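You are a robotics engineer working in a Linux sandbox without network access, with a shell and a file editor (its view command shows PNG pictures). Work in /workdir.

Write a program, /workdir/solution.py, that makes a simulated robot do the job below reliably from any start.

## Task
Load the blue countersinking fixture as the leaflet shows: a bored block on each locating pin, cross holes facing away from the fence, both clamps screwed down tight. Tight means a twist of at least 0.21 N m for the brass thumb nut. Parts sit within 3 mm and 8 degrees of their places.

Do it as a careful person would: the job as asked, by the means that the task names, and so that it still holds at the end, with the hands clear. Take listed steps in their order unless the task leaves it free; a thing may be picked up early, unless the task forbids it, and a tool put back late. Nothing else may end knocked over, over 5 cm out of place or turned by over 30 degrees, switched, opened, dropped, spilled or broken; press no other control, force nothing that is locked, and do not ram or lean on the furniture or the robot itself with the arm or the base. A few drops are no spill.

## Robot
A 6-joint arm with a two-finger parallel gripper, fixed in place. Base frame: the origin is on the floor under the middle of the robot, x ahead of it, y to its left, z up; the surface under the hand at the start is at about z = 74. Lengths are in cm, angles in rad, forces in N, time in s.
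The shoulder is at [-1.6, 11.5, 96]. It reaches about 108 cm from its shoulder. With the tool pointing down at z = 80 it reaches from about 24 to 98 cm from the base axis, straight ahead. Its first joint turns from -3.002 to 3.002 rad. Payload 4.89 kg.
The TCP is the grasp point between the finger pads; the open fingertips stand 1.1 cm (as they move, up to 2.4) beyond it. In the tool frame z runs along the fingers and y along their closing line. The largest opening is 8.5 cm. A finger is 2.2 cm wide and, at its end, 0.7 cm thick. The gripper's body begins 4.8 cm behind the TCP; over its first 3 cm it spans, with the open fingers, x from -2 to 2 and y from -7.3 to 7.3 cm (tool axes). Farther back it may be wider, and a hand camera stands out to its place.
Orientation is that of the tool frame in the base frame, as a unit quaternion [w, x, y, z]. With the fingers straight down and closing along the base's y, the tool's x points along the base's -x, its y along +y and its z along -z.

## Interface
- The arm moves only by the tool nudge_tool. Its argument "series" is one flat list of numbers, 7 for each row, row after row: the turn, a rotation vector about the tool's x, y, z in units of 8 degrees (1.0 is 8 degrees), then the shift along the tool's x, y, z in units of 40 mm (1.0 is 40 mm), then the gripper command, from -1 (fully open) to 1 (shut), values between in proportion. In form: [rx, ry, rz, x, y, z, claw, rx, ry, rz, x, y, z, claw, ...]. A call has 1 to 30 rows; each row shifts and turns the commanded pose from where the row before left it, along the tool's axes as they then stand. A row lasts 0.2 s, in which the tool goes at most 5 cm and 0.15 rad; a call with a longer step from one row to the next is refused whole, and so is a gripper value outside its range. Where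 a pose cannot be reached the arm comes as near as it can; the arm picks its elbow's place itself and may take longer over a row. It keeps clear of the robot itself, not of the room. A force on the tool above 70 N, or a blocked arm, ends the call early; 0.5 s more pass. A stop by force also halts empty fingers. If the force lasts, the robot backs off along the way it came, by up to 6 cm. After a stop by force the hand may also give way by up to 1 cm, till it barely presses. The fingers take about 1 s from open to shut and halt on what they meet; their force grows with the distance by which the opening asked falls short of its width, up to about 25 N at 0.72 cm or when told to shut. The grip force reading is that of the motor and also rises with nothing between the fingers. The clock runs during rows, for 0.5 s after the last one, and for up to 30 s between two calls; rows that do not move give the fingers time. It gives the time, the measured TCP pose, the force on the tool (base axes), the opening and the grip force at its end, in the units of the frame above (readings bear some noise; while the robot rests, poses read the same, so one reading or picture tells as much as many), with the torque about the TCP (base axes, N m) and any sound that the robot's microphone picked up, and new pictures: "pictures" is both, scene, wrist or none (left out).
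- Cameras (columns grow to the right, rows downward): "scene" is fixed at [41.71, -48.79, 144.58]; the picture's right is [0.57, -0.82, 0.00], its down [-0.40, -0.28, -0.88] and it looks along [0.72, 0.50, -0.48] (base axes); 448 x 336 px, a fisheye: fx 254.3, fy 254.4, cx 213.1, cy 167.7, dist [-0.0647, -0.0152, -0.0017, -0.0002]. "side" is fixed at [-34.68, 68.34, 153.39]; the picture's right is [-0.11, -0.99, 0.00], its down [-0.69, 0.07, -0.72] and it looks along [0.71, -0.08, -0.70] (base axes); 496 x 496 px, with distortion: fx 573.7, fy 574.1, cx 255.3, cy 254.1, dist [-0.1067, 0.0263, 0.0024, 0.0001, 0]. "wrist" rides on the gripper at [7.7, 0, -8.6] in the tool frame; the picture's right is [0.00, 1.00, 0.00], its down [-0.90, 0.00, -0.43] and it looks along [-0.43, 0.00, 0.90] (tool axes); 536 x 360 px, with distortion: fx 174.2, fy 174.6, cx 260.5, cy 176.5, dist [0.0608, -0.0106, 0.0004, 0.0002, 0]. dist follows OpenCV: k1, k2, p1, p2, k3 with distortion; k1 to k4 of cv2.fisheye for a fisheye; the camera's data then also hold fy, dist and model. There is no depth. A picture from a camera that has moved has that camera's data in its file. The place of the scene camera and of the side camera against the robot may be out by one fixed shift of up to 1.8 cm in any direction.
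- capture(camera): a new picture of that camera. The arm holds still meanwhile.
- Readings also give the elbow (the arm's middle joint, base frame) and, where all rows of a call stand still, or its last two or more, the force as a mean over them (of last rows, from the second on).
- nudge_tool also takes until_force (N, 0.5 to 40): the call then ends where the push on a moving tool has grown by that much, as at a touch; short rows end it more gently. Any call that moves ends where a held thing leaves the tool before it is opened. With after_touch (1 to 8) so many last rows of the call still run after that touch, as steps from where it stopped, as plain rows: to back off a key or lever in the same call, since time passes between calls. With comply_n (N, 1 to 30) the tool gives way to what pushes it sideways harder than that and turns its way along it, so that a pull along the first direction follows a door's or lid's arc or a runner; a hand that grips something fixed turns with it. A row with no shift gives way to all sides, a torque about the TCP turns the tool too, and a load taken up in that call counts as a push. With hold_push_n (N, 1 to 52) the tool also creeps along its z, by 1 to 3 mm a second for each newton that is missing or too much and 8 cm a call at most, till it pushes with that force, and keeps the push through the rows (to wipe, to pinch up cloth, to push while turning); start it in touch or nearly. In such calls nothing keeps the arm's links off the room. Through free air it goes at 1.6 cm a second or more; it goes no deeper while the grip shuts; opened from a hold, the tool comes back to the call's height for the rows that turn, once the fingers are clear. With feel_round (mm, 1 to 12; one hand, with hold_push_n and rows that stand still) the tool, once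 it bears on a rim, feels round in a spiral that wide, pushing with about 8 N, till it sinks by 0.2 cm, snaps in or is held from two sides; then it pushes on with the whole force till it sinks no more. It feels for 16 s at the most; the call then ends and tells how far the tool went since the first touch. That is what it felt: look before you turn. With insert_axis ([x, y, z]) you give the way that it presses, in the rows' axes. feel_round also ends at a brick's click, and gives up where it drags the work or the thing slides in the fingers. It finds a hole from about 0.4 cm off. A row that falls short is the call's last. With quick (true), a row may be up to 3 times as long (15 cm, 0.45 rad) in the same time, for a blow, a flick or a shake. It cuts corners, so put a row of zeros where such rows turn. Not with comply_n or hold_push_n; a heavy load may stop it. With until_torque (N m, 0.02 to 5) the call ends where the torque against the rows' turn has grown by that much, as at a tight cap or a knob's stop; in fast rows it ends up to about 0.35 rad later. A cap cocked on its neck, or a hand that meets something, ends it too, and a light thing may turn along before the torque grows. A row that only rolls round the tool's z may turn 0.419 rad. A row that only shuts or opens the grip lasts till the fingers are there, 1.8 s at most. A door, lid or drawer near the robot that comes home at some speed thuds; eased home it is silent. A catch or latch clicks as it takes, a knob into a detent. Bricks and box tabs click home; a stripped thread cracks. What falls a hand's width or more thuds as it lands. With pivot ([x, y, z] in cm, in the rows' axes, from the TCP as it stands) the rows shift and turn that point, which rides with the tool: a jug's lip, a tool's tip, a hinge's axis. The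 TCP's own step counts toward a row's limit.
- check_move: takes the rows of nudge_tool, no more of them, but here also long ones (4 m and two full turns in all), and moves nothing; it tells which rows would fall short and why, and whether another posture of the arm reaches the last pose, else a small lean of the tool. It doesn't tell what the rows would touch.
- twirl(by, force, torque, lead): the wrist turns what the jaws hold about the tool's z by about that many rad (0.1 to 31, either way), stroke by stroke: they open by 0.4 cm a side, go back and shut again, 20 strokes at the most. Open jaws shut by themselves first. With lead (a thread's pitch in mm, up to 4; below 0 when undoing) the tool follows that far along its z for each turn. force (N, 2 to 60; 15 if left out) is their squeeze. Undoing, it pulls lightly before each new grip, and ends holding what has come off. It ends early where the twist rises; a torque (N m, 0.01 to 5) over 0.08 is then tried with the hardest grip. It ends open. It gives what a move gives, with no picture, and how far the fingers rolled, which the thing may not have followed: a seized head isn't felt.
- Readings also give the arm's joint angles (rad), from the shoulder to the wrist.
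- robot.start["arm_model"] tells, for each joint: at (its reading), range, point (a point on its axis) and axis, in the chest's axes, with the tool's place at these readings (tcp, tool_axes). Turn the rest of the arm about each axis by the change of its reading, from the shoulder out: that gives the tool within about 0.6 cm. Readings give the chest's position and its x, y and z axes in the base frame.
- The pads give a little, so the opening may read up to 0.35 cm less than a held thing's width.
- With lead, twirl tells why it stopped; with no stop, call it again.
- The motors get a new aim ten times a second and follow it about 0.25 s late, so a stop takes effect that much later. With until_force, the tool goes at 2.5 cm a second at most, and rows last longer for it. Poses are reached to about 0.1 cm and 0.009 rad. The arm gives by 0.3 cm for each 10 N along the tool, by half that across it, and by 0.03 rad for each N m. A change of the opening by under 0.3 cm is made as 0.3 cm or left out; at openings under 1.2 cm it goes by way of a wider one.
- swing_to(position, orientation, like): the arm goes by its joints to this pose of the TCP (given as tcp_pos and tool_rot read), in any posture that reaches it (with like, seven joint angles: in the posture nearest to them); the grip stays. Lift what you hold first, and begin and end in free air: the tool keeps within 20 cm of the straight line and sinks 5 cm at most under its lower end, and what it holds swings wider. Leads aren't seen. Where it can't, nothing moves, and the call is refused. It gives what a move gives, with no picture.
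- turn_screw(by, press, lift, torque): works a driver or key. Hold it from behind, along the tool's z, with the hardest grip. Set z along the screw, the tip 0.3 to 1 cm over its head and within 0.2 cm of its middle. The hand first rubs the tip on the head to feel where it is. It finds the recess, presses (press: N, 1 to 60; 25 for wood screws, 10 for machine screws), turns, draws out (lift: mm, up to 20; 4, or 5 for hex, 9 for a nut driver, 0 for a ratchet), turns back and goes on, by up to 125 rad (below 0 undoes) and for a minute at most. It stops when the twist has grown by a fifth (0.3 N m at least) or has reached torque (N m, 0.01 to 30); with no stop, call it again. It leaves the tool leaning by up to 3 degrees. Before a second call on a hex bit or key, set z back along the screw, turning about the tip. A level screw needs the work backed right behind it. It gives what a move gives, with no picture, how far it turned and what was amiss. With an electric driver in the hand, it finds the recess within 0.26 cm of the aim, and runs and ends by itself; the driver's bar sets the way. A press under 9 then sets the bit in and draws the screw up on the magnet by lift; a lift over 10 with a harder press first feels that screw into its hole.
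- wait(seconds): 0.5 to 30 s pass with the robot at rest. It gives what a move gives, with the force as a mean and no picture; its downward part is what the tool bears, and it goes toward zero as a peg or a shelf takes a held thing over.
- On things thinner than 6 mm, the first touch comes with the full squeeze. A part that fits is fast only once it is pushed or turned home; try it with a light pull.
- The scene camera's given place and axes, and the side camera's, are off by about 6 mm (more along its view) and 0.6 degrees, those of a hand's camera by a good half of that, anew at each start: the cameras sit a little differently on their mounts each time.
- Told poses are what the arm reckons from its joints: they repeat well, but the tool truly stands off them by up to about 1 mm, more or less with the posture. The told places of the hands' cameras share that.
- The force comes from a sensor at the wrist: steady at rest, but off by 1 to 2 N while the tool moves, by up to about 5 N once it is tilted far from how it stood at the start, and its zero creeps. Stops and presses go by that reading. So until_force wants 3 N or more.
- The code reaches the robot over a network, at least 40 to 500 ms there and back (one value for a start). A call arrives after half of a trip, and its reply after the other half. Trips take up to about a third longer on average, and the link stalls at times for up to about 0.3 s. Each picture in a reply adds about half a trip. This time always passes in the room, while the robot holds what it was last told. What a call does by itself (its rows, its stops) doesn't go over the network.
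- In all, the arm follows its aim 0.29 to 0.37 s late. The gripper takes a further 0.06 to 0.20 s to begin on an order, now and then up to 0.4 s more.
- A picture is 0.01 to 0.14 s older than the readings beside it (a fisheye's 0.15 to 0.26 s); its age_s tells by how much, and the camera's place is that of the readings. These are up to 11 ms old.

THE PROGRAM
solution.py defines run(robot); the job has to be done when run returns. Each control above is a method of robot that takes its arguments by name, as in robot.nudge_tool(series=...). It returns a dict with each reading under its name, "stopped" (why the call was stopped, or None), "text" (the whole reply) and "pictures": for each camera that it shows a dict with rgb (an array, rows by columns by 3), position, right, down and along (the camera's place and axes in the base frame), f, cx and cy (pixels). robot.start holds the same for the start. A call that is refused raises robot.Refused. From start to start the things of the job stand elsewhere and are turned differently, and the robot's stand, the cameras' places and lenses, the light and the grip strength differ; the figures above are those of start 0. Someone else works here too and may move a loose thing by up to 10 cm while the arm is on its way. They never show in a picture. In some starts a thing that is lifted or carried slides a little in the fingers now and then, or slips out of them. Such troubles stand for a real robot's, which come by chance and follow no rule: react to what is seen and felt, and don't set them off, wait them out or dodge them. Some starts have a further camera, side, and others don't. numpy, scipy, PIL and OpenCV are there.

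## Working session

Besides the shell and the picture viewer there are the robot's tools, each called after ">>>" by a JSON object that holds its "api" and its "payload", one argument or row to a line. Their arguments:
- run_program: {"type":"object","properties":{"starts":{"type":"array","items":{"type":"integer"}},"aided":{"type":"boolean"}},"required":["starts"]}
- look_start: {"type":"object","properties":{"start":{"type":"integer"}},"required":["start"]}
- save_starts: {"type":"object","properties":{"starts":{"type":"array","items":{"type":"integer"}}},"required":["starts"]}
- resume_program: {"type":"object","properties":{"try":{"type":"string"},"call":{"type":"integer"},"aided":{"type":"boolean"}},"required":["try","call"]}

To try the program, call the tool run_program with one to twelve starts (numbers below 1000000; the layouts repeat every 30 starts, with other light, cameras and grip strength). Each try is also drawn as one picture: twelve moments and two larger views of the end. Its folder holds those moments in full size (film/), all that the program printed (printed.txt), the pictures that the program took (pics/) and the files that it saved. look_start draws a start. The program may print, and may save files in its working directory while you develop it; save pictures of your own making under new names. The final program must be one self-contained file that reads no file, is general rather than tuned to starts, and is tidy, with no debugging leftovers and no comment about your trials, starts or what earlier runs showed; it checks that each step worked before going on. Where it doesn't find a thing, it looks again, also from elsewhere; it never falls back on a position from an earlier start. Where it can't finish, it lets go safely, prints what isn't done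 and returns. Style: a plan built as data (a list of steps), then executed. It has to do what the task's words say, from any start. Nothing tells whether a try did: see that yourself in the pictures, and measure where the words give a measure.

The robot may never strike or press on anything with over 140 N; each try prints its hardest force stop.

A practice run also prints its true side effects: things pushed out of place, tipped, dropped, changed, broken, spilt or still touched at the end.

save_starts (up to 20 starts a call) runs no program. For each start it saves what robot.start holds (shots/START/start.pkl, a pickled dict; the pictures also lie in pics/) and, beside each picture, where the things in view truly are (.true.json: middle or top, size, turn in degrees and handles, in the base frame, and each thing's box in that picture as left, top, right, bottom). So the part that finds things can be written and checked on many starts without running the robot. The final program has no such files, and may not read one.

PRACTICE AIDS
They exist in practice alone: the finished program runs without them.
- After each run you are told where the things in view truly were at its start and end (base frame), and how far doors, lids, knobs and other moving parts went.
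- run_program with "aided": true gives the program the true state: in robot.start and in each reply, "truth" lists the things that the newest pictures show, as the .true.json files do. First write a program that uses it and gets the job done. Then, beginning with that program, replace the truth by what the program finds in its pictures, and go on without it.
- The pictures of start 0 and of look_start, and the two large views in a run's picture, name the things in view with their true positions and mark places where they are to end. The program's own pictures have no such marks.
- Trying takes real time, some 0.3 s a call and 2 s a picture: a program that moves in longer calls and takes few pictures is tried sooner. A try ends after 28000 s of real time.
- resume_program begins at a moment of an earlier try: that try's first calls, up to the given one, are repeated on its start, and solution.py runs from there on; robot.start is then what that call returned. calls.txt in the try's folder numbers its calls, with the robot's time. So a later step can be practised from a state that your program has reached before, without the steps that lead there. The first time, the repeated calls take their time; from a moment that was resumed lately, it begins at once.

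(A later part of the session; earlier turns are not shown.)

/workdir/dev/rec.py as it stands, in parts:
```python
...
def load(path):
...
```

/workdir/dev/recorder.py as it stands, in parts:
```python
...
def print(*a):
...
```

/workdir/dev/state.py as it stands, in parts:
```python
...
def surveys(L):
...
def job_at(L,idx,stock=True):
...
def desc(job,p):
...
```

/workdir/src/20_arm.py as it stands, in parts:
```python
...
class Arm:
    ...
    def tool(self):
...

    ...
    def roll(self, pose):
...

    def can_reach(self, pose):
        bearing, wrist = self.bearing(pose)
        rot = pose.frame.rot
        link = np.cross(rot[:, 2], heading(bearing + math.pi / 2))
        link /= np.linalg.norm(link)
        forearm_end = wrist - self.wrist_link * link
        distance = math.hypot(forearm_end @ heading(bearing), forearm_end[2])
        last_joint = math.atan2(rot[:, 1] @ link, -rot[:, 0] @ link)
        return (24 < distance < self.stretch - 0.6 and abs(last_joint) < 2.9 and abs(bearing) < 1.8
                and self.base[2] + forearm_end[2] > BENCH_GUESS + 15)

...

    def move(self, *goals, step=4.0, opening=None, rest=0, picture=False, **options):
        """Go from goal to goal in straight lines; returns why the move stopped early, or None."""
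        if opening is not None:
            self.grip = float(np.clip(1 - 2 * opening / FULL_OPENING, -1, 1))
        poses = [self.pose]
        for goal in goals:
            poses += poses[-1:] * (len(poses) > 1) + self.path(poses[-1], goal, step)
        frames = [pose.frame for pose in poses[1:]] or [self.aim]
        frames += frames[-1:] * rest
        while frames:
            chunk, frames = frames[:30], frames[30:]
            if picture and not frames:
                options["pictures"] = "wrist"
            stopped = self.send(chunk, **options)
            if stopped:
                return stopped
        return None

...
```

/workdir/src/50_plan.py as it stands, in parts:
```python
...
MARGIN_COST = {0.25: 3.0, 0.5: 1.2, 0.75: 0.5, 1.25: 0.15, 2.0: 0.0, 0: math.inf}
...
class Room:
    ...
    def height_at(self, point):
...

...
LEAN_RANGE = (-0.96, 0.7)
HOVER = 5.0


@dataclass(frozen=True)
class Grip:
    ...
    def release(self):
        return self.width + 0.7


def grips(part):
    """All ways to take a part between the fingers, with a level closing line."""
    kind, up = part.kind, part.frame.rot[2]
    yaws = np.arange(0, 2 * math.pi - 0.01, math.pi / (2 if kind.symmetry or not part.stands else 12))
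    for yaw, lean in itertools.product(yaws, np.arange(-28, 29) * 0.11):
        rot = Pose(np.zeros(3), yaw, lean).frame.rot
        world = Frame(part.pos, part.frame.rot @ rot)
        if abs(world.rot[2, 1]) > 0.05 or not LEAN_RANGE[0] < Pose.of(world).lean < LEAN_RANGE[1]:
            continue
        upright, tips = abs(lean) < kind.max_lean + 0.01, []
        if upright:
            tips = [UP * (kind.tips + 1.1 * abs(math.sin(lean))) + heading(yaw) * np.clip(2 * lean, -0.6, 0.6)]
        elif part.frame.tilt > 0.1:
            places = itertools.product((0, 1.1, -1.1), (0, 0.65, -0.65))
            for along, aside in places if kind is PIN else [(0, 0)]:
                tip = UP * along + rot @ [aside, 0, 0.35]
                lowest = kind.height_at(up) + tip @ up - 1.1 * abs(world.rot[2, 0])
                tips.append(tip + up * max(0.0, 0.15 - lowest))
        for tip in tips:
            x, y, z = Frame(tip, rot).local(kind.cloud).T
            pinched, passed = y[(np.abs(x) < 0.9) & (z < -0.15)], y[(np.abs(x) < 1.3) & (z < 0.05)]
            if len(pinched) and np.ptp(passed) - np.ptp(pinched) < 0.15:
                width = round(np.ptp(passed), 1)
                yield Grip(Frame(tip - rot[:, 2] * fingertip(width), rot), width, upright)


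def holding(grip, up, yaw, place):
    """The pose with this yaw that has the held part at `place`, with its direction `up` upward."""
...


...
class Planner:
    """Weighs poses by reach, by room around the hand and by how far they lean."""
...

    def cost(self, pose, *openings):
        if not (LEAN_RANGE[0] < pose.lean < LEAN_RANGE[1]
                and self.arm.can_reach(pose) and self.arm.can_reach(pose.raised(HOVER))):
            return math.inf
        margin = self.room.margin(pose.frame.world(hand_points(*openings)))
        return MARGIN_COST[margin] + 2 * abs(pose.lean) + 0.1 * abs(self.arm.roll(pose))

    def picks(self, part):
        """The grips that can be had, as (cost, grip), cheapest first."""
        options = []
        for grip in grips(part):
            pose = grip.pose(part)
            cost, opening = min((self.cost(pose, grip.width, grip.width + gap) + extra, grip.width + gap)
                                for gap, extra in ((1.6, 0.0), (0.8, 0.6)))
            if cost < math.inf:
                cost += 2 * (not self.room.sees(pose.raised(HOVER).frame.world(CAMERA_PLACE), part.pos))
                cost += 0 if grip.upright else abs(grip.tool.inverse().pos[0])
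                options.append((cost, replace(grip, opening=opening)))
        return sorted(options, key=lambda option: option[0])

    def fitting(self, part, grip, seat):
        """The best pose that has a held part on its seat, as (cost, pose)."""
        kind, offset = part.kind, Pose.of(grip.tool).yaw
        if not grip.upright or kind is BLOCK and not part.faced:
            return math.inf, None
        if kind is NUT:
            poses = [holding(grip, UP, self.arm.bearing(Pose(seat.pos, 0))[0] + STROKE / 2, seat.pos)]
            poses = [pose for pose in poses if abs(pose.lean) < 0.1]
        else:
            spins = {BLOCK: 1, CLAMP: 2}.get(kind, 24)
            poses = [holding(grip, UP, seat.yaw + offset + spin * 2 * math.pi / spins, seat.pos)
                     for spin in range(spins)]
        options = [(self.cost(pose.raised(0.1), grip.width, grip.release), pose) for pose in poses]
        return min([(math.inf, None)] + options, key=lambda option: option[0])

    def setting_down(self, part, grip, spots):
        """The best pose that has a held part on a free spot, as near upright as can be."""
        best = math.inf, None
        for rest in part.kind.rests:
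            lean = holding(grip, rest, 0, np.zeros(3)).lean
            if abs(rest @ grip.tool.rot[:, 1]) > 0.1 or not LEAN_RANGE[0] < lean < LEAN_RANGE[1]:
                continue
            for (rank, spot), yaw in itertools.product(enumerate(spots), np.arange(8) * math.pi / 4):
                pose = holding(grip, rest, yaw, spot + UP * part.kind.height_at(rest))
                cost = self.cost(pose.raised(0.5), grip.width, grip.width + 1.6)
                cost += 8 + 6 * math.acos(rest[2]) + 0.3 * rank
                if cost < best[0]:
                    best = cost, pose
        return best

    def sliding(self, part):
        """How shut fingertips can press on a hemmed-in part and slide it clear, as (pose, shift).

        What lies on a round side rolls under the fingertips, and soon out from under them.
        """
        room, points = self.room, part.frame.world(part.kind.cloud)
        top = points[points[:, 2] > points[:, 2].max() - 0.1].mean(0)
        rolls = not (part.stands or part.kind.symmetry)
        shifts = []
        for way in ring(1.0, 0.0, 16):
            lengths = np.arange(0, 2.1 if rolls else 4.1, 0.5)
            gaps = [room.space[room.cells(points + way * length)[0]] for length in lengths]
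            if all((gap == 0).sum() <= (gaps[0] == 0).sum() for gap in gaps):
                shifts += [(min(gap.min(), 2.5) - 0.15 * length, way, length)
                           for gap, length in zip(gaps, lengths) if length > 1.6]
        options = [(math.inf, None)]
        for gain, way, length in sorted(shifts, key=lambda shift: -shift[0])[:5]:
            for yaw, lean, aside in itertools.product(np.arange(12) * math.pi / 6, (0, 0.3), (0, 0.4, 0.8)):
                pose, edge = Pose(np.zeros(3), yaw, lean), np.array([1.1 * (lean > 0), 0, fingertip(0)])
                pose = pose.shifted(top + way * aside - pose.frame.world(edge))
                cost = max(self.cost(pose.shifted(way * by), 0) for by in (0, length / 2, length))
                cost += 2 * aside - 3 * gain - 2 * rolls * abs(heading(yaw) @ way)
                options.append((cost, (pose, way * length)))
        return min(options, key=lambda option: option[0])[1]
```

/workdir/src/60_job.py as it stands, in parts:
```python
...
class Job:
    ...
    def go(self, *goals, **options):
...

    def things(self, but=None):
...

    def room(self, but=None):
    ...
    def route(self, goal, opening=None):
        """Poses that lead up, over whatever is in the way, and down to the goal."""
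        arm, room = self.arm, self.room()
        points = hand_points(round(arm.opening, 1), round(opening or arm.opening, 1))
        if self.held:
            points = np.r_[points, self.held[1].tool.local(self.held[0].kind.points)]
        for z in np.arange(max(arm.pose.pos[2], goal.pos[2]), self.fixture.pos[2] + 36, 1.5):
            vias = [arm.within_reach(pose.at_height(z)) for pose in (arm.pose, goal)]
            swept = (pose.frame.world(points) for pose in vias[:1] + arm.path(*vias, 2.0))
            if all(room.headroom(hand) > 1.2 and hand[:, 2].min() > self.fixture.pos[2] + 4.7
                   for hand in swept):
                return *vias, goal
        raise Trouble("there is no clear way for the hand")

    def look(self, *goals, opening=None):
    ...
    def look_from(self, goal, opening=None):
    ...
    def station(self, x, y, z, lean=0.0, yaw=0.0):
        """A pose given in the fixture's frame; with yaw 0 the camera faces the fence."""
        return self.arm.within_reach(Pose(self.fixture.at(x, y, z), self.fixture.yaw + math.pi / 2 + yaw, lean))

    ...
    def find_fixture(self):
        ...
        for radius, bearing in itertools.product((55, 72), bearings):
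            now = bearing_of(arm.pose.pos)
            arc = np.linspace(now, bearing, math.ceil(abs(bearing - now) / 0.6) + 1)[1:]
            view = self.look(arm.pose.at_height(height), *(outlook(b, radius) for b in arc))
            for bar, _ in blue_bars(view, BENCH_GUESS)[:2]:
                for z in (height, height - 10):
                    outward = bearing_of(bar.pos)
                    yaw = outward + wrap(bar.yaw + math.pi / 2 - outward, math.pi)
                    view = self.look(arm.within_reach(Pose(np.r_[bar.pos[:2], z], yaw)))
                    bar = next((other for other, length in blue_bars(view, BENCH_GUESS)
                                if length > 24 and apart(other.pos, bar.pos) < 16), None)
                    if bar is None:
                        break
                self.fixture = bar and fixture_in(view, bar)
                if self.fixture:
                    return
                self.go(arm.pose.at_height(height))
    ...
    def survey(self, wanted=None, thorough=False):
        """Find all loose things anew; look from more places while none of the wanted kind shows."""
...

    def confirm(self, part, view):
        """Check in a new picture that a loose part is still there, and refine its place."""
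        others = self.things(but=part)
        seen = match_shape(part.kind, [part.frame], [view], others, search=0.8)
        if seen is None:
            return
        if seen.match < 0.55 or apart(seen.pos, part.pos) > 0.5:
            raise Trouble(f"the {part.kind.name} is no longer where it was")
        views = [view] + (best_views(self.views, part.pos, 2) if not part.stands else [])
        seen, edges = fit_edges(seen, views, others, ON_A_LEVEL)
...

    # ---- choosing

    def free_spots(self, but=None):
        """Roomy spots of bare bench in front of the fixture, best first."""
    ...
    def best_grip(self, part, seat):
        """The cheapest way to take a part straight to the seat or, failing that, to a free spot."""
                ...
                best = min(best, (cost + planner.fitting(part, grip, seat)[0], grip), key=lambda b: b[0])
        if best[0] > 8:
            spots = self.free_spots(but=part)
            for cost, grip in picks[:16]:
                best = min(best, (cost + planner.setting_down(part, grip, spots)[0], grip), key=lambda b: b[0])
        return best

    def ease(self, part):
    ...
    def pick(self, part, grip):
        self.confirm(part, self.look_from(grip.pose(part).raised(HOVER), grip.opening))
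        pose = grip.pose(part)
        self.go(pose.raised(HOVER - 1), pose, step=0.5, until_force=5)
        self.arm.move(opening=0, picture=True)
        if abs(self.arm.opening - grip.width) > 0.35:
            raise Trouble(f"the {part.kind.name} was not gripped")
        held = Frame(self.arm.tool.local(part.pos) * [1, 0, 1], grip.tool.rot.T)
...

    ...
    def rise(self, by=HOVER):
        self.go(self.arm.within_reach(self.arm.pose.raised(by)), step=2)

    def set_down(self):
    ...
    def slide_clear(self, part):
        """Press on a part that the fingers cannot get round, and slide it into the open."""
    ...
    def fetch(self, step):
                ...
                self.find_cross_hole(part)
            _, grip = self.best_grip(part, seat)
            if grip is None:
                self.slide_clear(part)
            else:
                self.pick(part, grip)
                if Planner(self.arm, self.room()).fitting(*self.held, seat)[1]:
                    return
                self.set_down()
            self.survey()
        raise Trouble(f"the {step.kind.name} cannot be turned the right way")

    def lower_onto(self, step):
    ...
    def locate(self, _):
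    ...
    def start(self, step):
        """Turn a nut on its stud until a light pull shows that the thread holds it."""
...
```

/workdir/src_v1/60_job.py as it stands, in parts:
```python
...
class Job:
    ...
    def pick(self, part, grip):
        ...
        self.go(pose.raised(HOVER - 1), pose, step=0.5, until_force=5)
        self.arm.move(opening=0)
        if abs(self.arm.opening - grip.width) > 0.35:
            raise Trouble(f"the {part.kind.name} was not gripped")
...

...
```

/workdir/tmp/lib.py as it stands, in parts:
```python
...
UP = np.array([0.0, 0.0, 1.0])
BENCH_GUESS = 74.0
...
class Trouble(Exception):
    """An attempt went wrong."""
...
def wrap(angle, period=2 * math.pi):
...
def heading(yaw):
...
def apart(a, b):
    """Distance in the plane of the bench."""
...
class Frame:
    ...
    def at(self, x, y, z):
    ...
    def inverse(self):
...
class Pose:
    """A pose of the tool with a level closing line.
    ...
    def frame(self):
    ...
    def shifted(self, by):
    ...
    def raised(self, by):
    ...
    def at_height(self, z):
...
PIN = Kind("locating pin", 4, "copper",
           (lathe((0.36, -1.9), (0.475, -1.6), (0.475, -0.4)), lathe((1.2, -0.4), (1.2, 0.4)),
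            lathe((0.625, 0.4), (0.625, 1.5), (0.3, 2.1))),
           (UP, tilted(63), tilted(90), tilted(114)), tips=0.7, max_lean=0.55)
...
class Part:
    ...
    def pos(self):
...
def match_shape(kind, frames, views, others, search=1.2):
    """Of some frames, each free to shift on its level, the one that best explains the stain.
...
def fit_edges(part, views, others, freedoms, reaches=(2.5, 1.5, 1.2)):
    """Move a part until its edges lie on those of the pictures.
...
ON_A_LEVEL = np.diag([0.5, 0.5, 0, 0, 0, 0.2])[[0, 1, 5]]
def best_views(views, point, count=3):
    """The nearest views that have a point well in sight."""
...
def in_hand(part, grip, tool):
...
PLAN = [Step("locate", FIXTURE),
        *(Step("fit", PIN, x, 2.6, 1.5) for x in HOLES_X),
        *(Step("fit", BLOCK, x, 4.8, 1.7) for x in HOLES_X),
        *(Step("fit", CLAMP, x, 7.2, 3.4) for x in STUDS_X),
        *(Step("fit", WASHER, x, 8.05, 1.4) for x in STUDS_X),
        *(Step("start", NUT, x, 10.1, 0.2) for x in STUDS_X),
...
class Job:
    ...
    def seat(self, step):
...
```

```bash
cd /workdir && cp -r src src_v2 && python3 - <<'E'
import re
def sub(fn,a,b,n=1):
    s=open(fn).read(); assert s.count(a)>=1,(fn,a); assert n==0 or s.count(a)==n,(fn,a,s.count(a)); open(fn,'w').write(s.replace(a,b))
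A='src/20_arm.py'
s=open(A).read()
i=s.index('    def can_reach(self, pose):'); j=s.index('    def move(self')
s=s[:i]+'''    def posture(self, pose):
        """How far the arm is stretched at a pose, how high its forearm ends, and its last joint's angle."""
        bearing, wrist = self.bearing(pose)
        rot = pose.frame.rot
        link = np.cross(rot[:, 2], heading(bearing + math.pi / 2))
        link /= np.linalg.norm(link)
        forearm_end = wrist - self.wrist_link * link
        return (math.hypot(forearm_end @ heading(bearing), forearm_end[2]), self.base[2] + forearm_end[2],
                math.atan2(rot[:, 1] @ link, -rot[:, 0] @ link))

    def can_reach(self, pose):
        stretch, height, last_joint = self.posture(pose)
        return (24 < stretch < self.stretch - 0.8 and height > BENCH_GUESS + 15
                and abs(last_joint) < 2.9 and abs(self.bearing(pose)[0]) < 1.8)

    def within_reach(self, pose):
        """The pose, drawn in toward the robot as far as it has to be."""
        for _ in range(5):
            excess = self.posture(pose)[0] - self.stretch + 0.4
            if excess < 0.02:
                break
            pose = pose.shifted(-excess * heading(self.bearing(pose)[0]))
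        return pose

    def path(self, start, goal, step):
        """Poses from start to goal, within reach, turning the way round that the last joint allows."""
        swing = wrap(self.bearing(goal)[0] - self.bearing(start)[0])
        by_yaw = swing + self.roll(goal) - self.roll(start)
        by_lean, way = goal.lean - start.lean, goal.pos - start.pos
        sway = self.tool_length * math.hypot(by_lean, by_yaw * max(abs(start.lean), abs(goal.lean)))
        count = math.ceil(max(np.linalg.norm(way) / step, (np.linalg.norm(way) + sway) / 4.0,
                              math.hypot(by_yaw, by_lean) / 0.135, 1e-6))
        return [self.within_reach(Pose(start.pos + share * way, start.yaw + share * by_yaw,
                                       start.lean + share * by_lean))
                for share in np.arange(1, count + 1) / count]

'''+s[j:]
open(A,'w').write(s)

P='src/50_plan.py'
sub(P,'''        return self.width + 0.7
''','''        return self.width + 0.7

    def holds(self, opening):
        return abs(opening - self.width) < 0.1 + 0.08 * self.width
''')
sub(P,'np.ptp(passed) - np.ptp(pinched) < 0.15','np.ptp(passed) - np.ptp(pinched) < 0.04')
sub(P,'''    def cost(self, pose, *openings):
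''','''    def cost(self, pose, *openings, doubt=1.0):
''')
sub(P,'return MARGIN_COST[margin] + 2','return doubt * MARGIN_COST[margin] + 2')
sub(P,'self.cost(pose.raised(0.1), grip.width, grip.release), pose)','self.cost(pose.raised(0.1), grip.width, grip.release, doubt=0.25), pose)')
sub(P,'cost += 0 if grip.upright else abs(grip.tool.inverse().pos[0])','cost += 0 if grip.upright else 2 * abs(grip.tool.inverse().pos[0])')
s=open(P).read()
i=s.index('    def setting_down('); j=s.index('    def sliding(')
s=s[:i]+'''    def setting_down(self, part, grip, spots, limit=math.inf):
        """The best pose that has a held part on a free spot, as near upright as can be."""
        best = limit, None
        for rest, (rank, spot) in itertools.product(part.kind.rests, enumerate(spots)):
            lean = holding(grip, rest, 0, spot).lean
            tilt = math.acos(rest[2])
            no_gain = tilt > part.frame.tilt - 0.2 and apart(spot, part.pos) < 5
            toll = DETOUR + 6 * tilt + 0.3 * rank + 5 * no_gain
            if abs(rest @ grip.tool.rot[:, 1]) > 0.1 or toll + 2 * abs(lean) > best[0]:
                continue
            for yaw in np.arange(8) * math.pi / 4:
                pose = holding(grip, rest, yaw, spot + UP * part.kind.height_at(rest))
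                cost = toll + self.cost(pose.raised(0.5), grip.width, grip.width + 1.6)
                if cost < best[0]:
                    best = cost, pose
        return best

'''+s[j:]
s=s.replace('HOVER = 5.0\n','HOVER = 5.0\nDETOUR = 8.0  # the cost of putting a part down to take it anew\n')
open(P,'w').write(s)

J='src/60_job.py'
sub(J,'''            vias = [arm.within_reach(pose.at_height(z)) for pose in (arm.pose, goal)]
''','''            vias = [arm.within_reach(pose.at_height(z)) for pose in (arm.pose, goal)]
''')
sub(J,'''        return self.arm.within_reach(Pose(self.fixture.at(x, y, z), self.fixture.yaw + math.pi / 2 + yaw, lean))''',
'''        pose = Pose(self.fixture.at(x, y, z), self.fixture.yaw + math.pi / 2 + yaw, lean)
        return self.arm.within_reach(pose)''')
sub(J,'view = self.look(arm.within_reach(Pose(np.r_[bar.pos[:2], z], yaw)))','view = self.look(Pose(np.r_[bar.pos[:2], z], yaw))')
sub(J,'self.go(self.arm.within_reach(self.arm.pose.raised(by)), step=2)','self.go(self.arm.pose.raised(by), step=2)')
s=open(J).read()
i=s.index('    def confirm('); j=s.index('    # ---- choosing')
s=s[:i]+'''    def confirm(self, part, grip):
        """Look at a part from just over a grip and refine its place; False if it lies another way up."""
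        view = self.look_from(grip.pose(part).raised(HOVER), grip.opening)
        others, views = self.things(but=part), [view]
        seen = match_shape(part.kind, [part.frame], views, others, search=0.8)
        if seen is None:
            return True
        if seen.match < 0.55 or apart(seen.pos, part.pos) > 0.5:
            raise Trouble(f"the {part.kind.name} is no longer where it was")
        if part.frame.tilt > 0.1:
            views += best_views(self.views, part.pos, 2)
            other = locate(part.kind, part.pos - UP * part.kind.height_at(part.frame.rot[2]), views, others)
            if other and abs(other.frame.tilt - part.frame.tilt) > 0.2:
                part.frame = other.frame
                return False
        seen, edges = fit_edges(seen, views, others, ON_A_LEVEL)
        if edges < 0.3 or abs(wrap(seen.frame.yaw - part.frame.yaw)) > 0.2 and part.kind.symmetry:
            raise Trouble(f"the {part.kind.name} no longer lies as it did")
        part.frame = seen.frame
        return True

'''+s[j:]
open(J,'w').write(s)
sub(J,'''        if best[0] > 8:
            spots = self.free_spots(but=part)
            for cost, grip in picks[:16]:
                best = min(best, (cost + planner.setting_down(part, grip, spots)[0], grip), key=lambda b: b[0])
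        return best
''','''        spots = self.free_spots(but=part) if best[0] > DETOUR else []
        for cost, grip in picks:
            onward, pose = planner.setting_down(part, grip, spots, best[0] - cost)
            if pose:
                best = cost + onward, grip
        return best[1]
''')
sub(J,'''        self.confirm(part, self.look_from(grip.pose(part).raised(HOVER), grip.opening))
        pose = grip.pose(part)''','''        pose = grip.pose(part)''')
sub(J,'''        self.arm.move(opening=0, picture=True)
        if abs(self.arm.opening - grip.width) > 0.35:''','''        self.arm.move(opening=0)
        if not grip.holds(self.arm.opening):''')
sub(J,'''        if abs(self.arm.opening - grip.width) > 0.35:
            raise Trouble(f"the {part.kind.name} has slipped")''','''        if not grip.holds(self.arm.opening):
            raise Trouble(f"the {part.kind.name} has slipped")''')
sub(J,'''            _, grip = self.best_grip(part, seat)
            if grip is None:
                self.slide_clear(part)
            else:
                self.pick(part, grip)
                if Planner(self.arm, self.room()).fitting(*self.held, seat)[1]:
                    return
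                self.set_down()
            self.survey()
''','''            grip = self.best_grip(part, seat)
            if grip is None:
                self.slide_clear(part)
                self.survey()
            elif self.confirm(part, grip):
                self.pick(part, grip)
                if Planner(self.arm, self.room()).fitting(*self.held, seat)[1]:
                    return
                self.set_down()
                self.survey()
''')
E
sh build.sh; cat tmp/allhard2.py
```

```text
1567 tmp/lib.py
import sys; sys.path[:0]=['/workdir/dev']
from state import *
J=all_jobs(); ims=[]
for s in sorted(J):
    job=J[s]; job.arm.reading=job.arm.robot.start; out=[]; n=len(job.loose)
    for st in PLAN[1:-2]:
        P=[p for p in job.loose if p.kind is st.kind]
        if not P: out.append('none '+st.kind.name); continue
        p=min(P,key=job.ease); p.faced=True
        c,g=job.best_grip(p,job.seat(st))
        if c>3.4 and not(p.kind is BLOCK and c<1e3): out.append(f'{desc(job,p)} c{c:.1f}')
        if c==math.inf:
            im=topview(job,p.pos,8,12); cv2.putText(im,str(s),(5,20),0,0.6,(0,0,255),2); ims.append(im)
        job.loose.remove(p); job.fitted[st.kind,st.x]=Part(st.kind,job.seat(st))
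    if out: print(s,n,' | '.join(out))
sheet(ims,min(len(ims),8))
```

```bash
cd /workdir && cat > tmp/t6.py <<'E'
from t1 import *
import time
for run,ns in (('015_start19',(0,2,3,6)),('015_start26',(1,2,3)),('015_start3',(1,2,3))):
    L=load('runs/'+run); S=surveys(L)
    for n in ns:
        job=job_at(L,S[n]); st=PLAN[4]
        for p in job.loose:
            if p.kind is PIN and p.frame.tilt>.1:
                t=time.time(); g=job.best_grip(p,job.seat(st)); t=time.time()-t
                if g is None: print(run,n,desc(job,p),None); continue
                pl=Planner(job.arm,job.room(but=p)); P=g.pose(p); c,Q=pl.fitting(p,g,job.seat(st))
                if Q is None: c,Q=pl.setting_down(p,g,job.free_spots(but=p))
                print(run,n,desc(job,p),f'{t:.1f}s w{g.width} up{g.upright} off{fm(g.tool.inverse().pos,1)} lean{math.degrees(P.lean):.0f} -> c{c:.1f} lean{math.degrees(Q.lean):.0f}',desc(job,in_hand(p,g,Q.frame)))
E
python3 tmp/t6.py
```

```text
015_start19 0 g pin(-15.7 -3.7 1.3) t114 az79 m0.56 0.5s w1.0 upFalse off(-1.7 0.0 2.1) lean-19 -> c15.7 lean32 g pin(5.2 -11.0 1.3) t63 az90 m0.56
015_start19 2 g pin(5.2 -10.9 1.3) t63 az92 m0.57 0.2s w2.4 upFalse off(-0.2 0.0 1.6) lean-25 -> c9.3 lean38 g pin(5.2 -11.0 1.9) t0 az90 m0.57
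015_start19 3 g pin(5.2 -10.9 1.3) t63 az91 m0.53 0.1s w2.4 upFalse off(-0.2 0.0 1.6) lean-25 -> c9.3 lean38 g pin(5.2 -11.0 1.9) t0 az90 m0.53
015_start19 6 g pin(5.1 -10.9 1.3) t114 az-91 m0.51 0.2s w2.4 upFalse off(-0.0 -0.0 2.0) lean32 -> c15.3 lean-19 g pin(5.2 -11.0 1.3) t63 az-90 m0.51
015_start26 1 g pin(-6.4 -7.5 1.2) t90 az90 m0.49 0.2s w2.4 upFalse off(-0.0 0.0 2.0) lean-14 -> c15.1 lean13 g pin(-15.5 -10.8 1.3) t63 az90 m0.49
015_start26 2 g pin(-15.7 -10.8 1.3) t63 az91 m0.53 0.2s w2.4 upFalse off(0.0 0.0 2.0) lean-25 -> c9.4 lean38 g pin(-15.5 -10.8 1.9) t0 az90 m0.53
015_start26 3 g pin(-15.5 -10.8 1.3) t63 az89 m0.58 0.2s w2.4 upFalse off(0.0 0.0 2.0) lean-25 -> c9.4 lean38 g pin(-15.5 -10.8 1.9) t0 az90 m0.58
015_start3 1 g pin(-17.5 6.4 1.2) t90 az160 m0.53 0.1s w2.4 upFalse off(-0.0 -0.0 2.0) lean-17 -> c16.5 lean-44 g pin(25.8 -6.8 1.3) t63 az-135 m0.53
015_start3 2 g pin(-17.5 6.4 1.2) t90 az159 m0.52 0.1s w2.4 upFalse off(-0.0 -0.0 2.0) lean-17 -> c16.5 lean-44 g pin(25.8 -6.8 1.3) t63 az-135 m0.52
015_start3 3 g pin(-17.5 6.4 1.2) t90 az160 m0.54 0.1s w2.4 upFalse off(-0.0 -0.0 2.0) lean-17 -> c16.5 lean-44 g pin(25.8 -6.8 1.3) t63 az-135 m0.54
```

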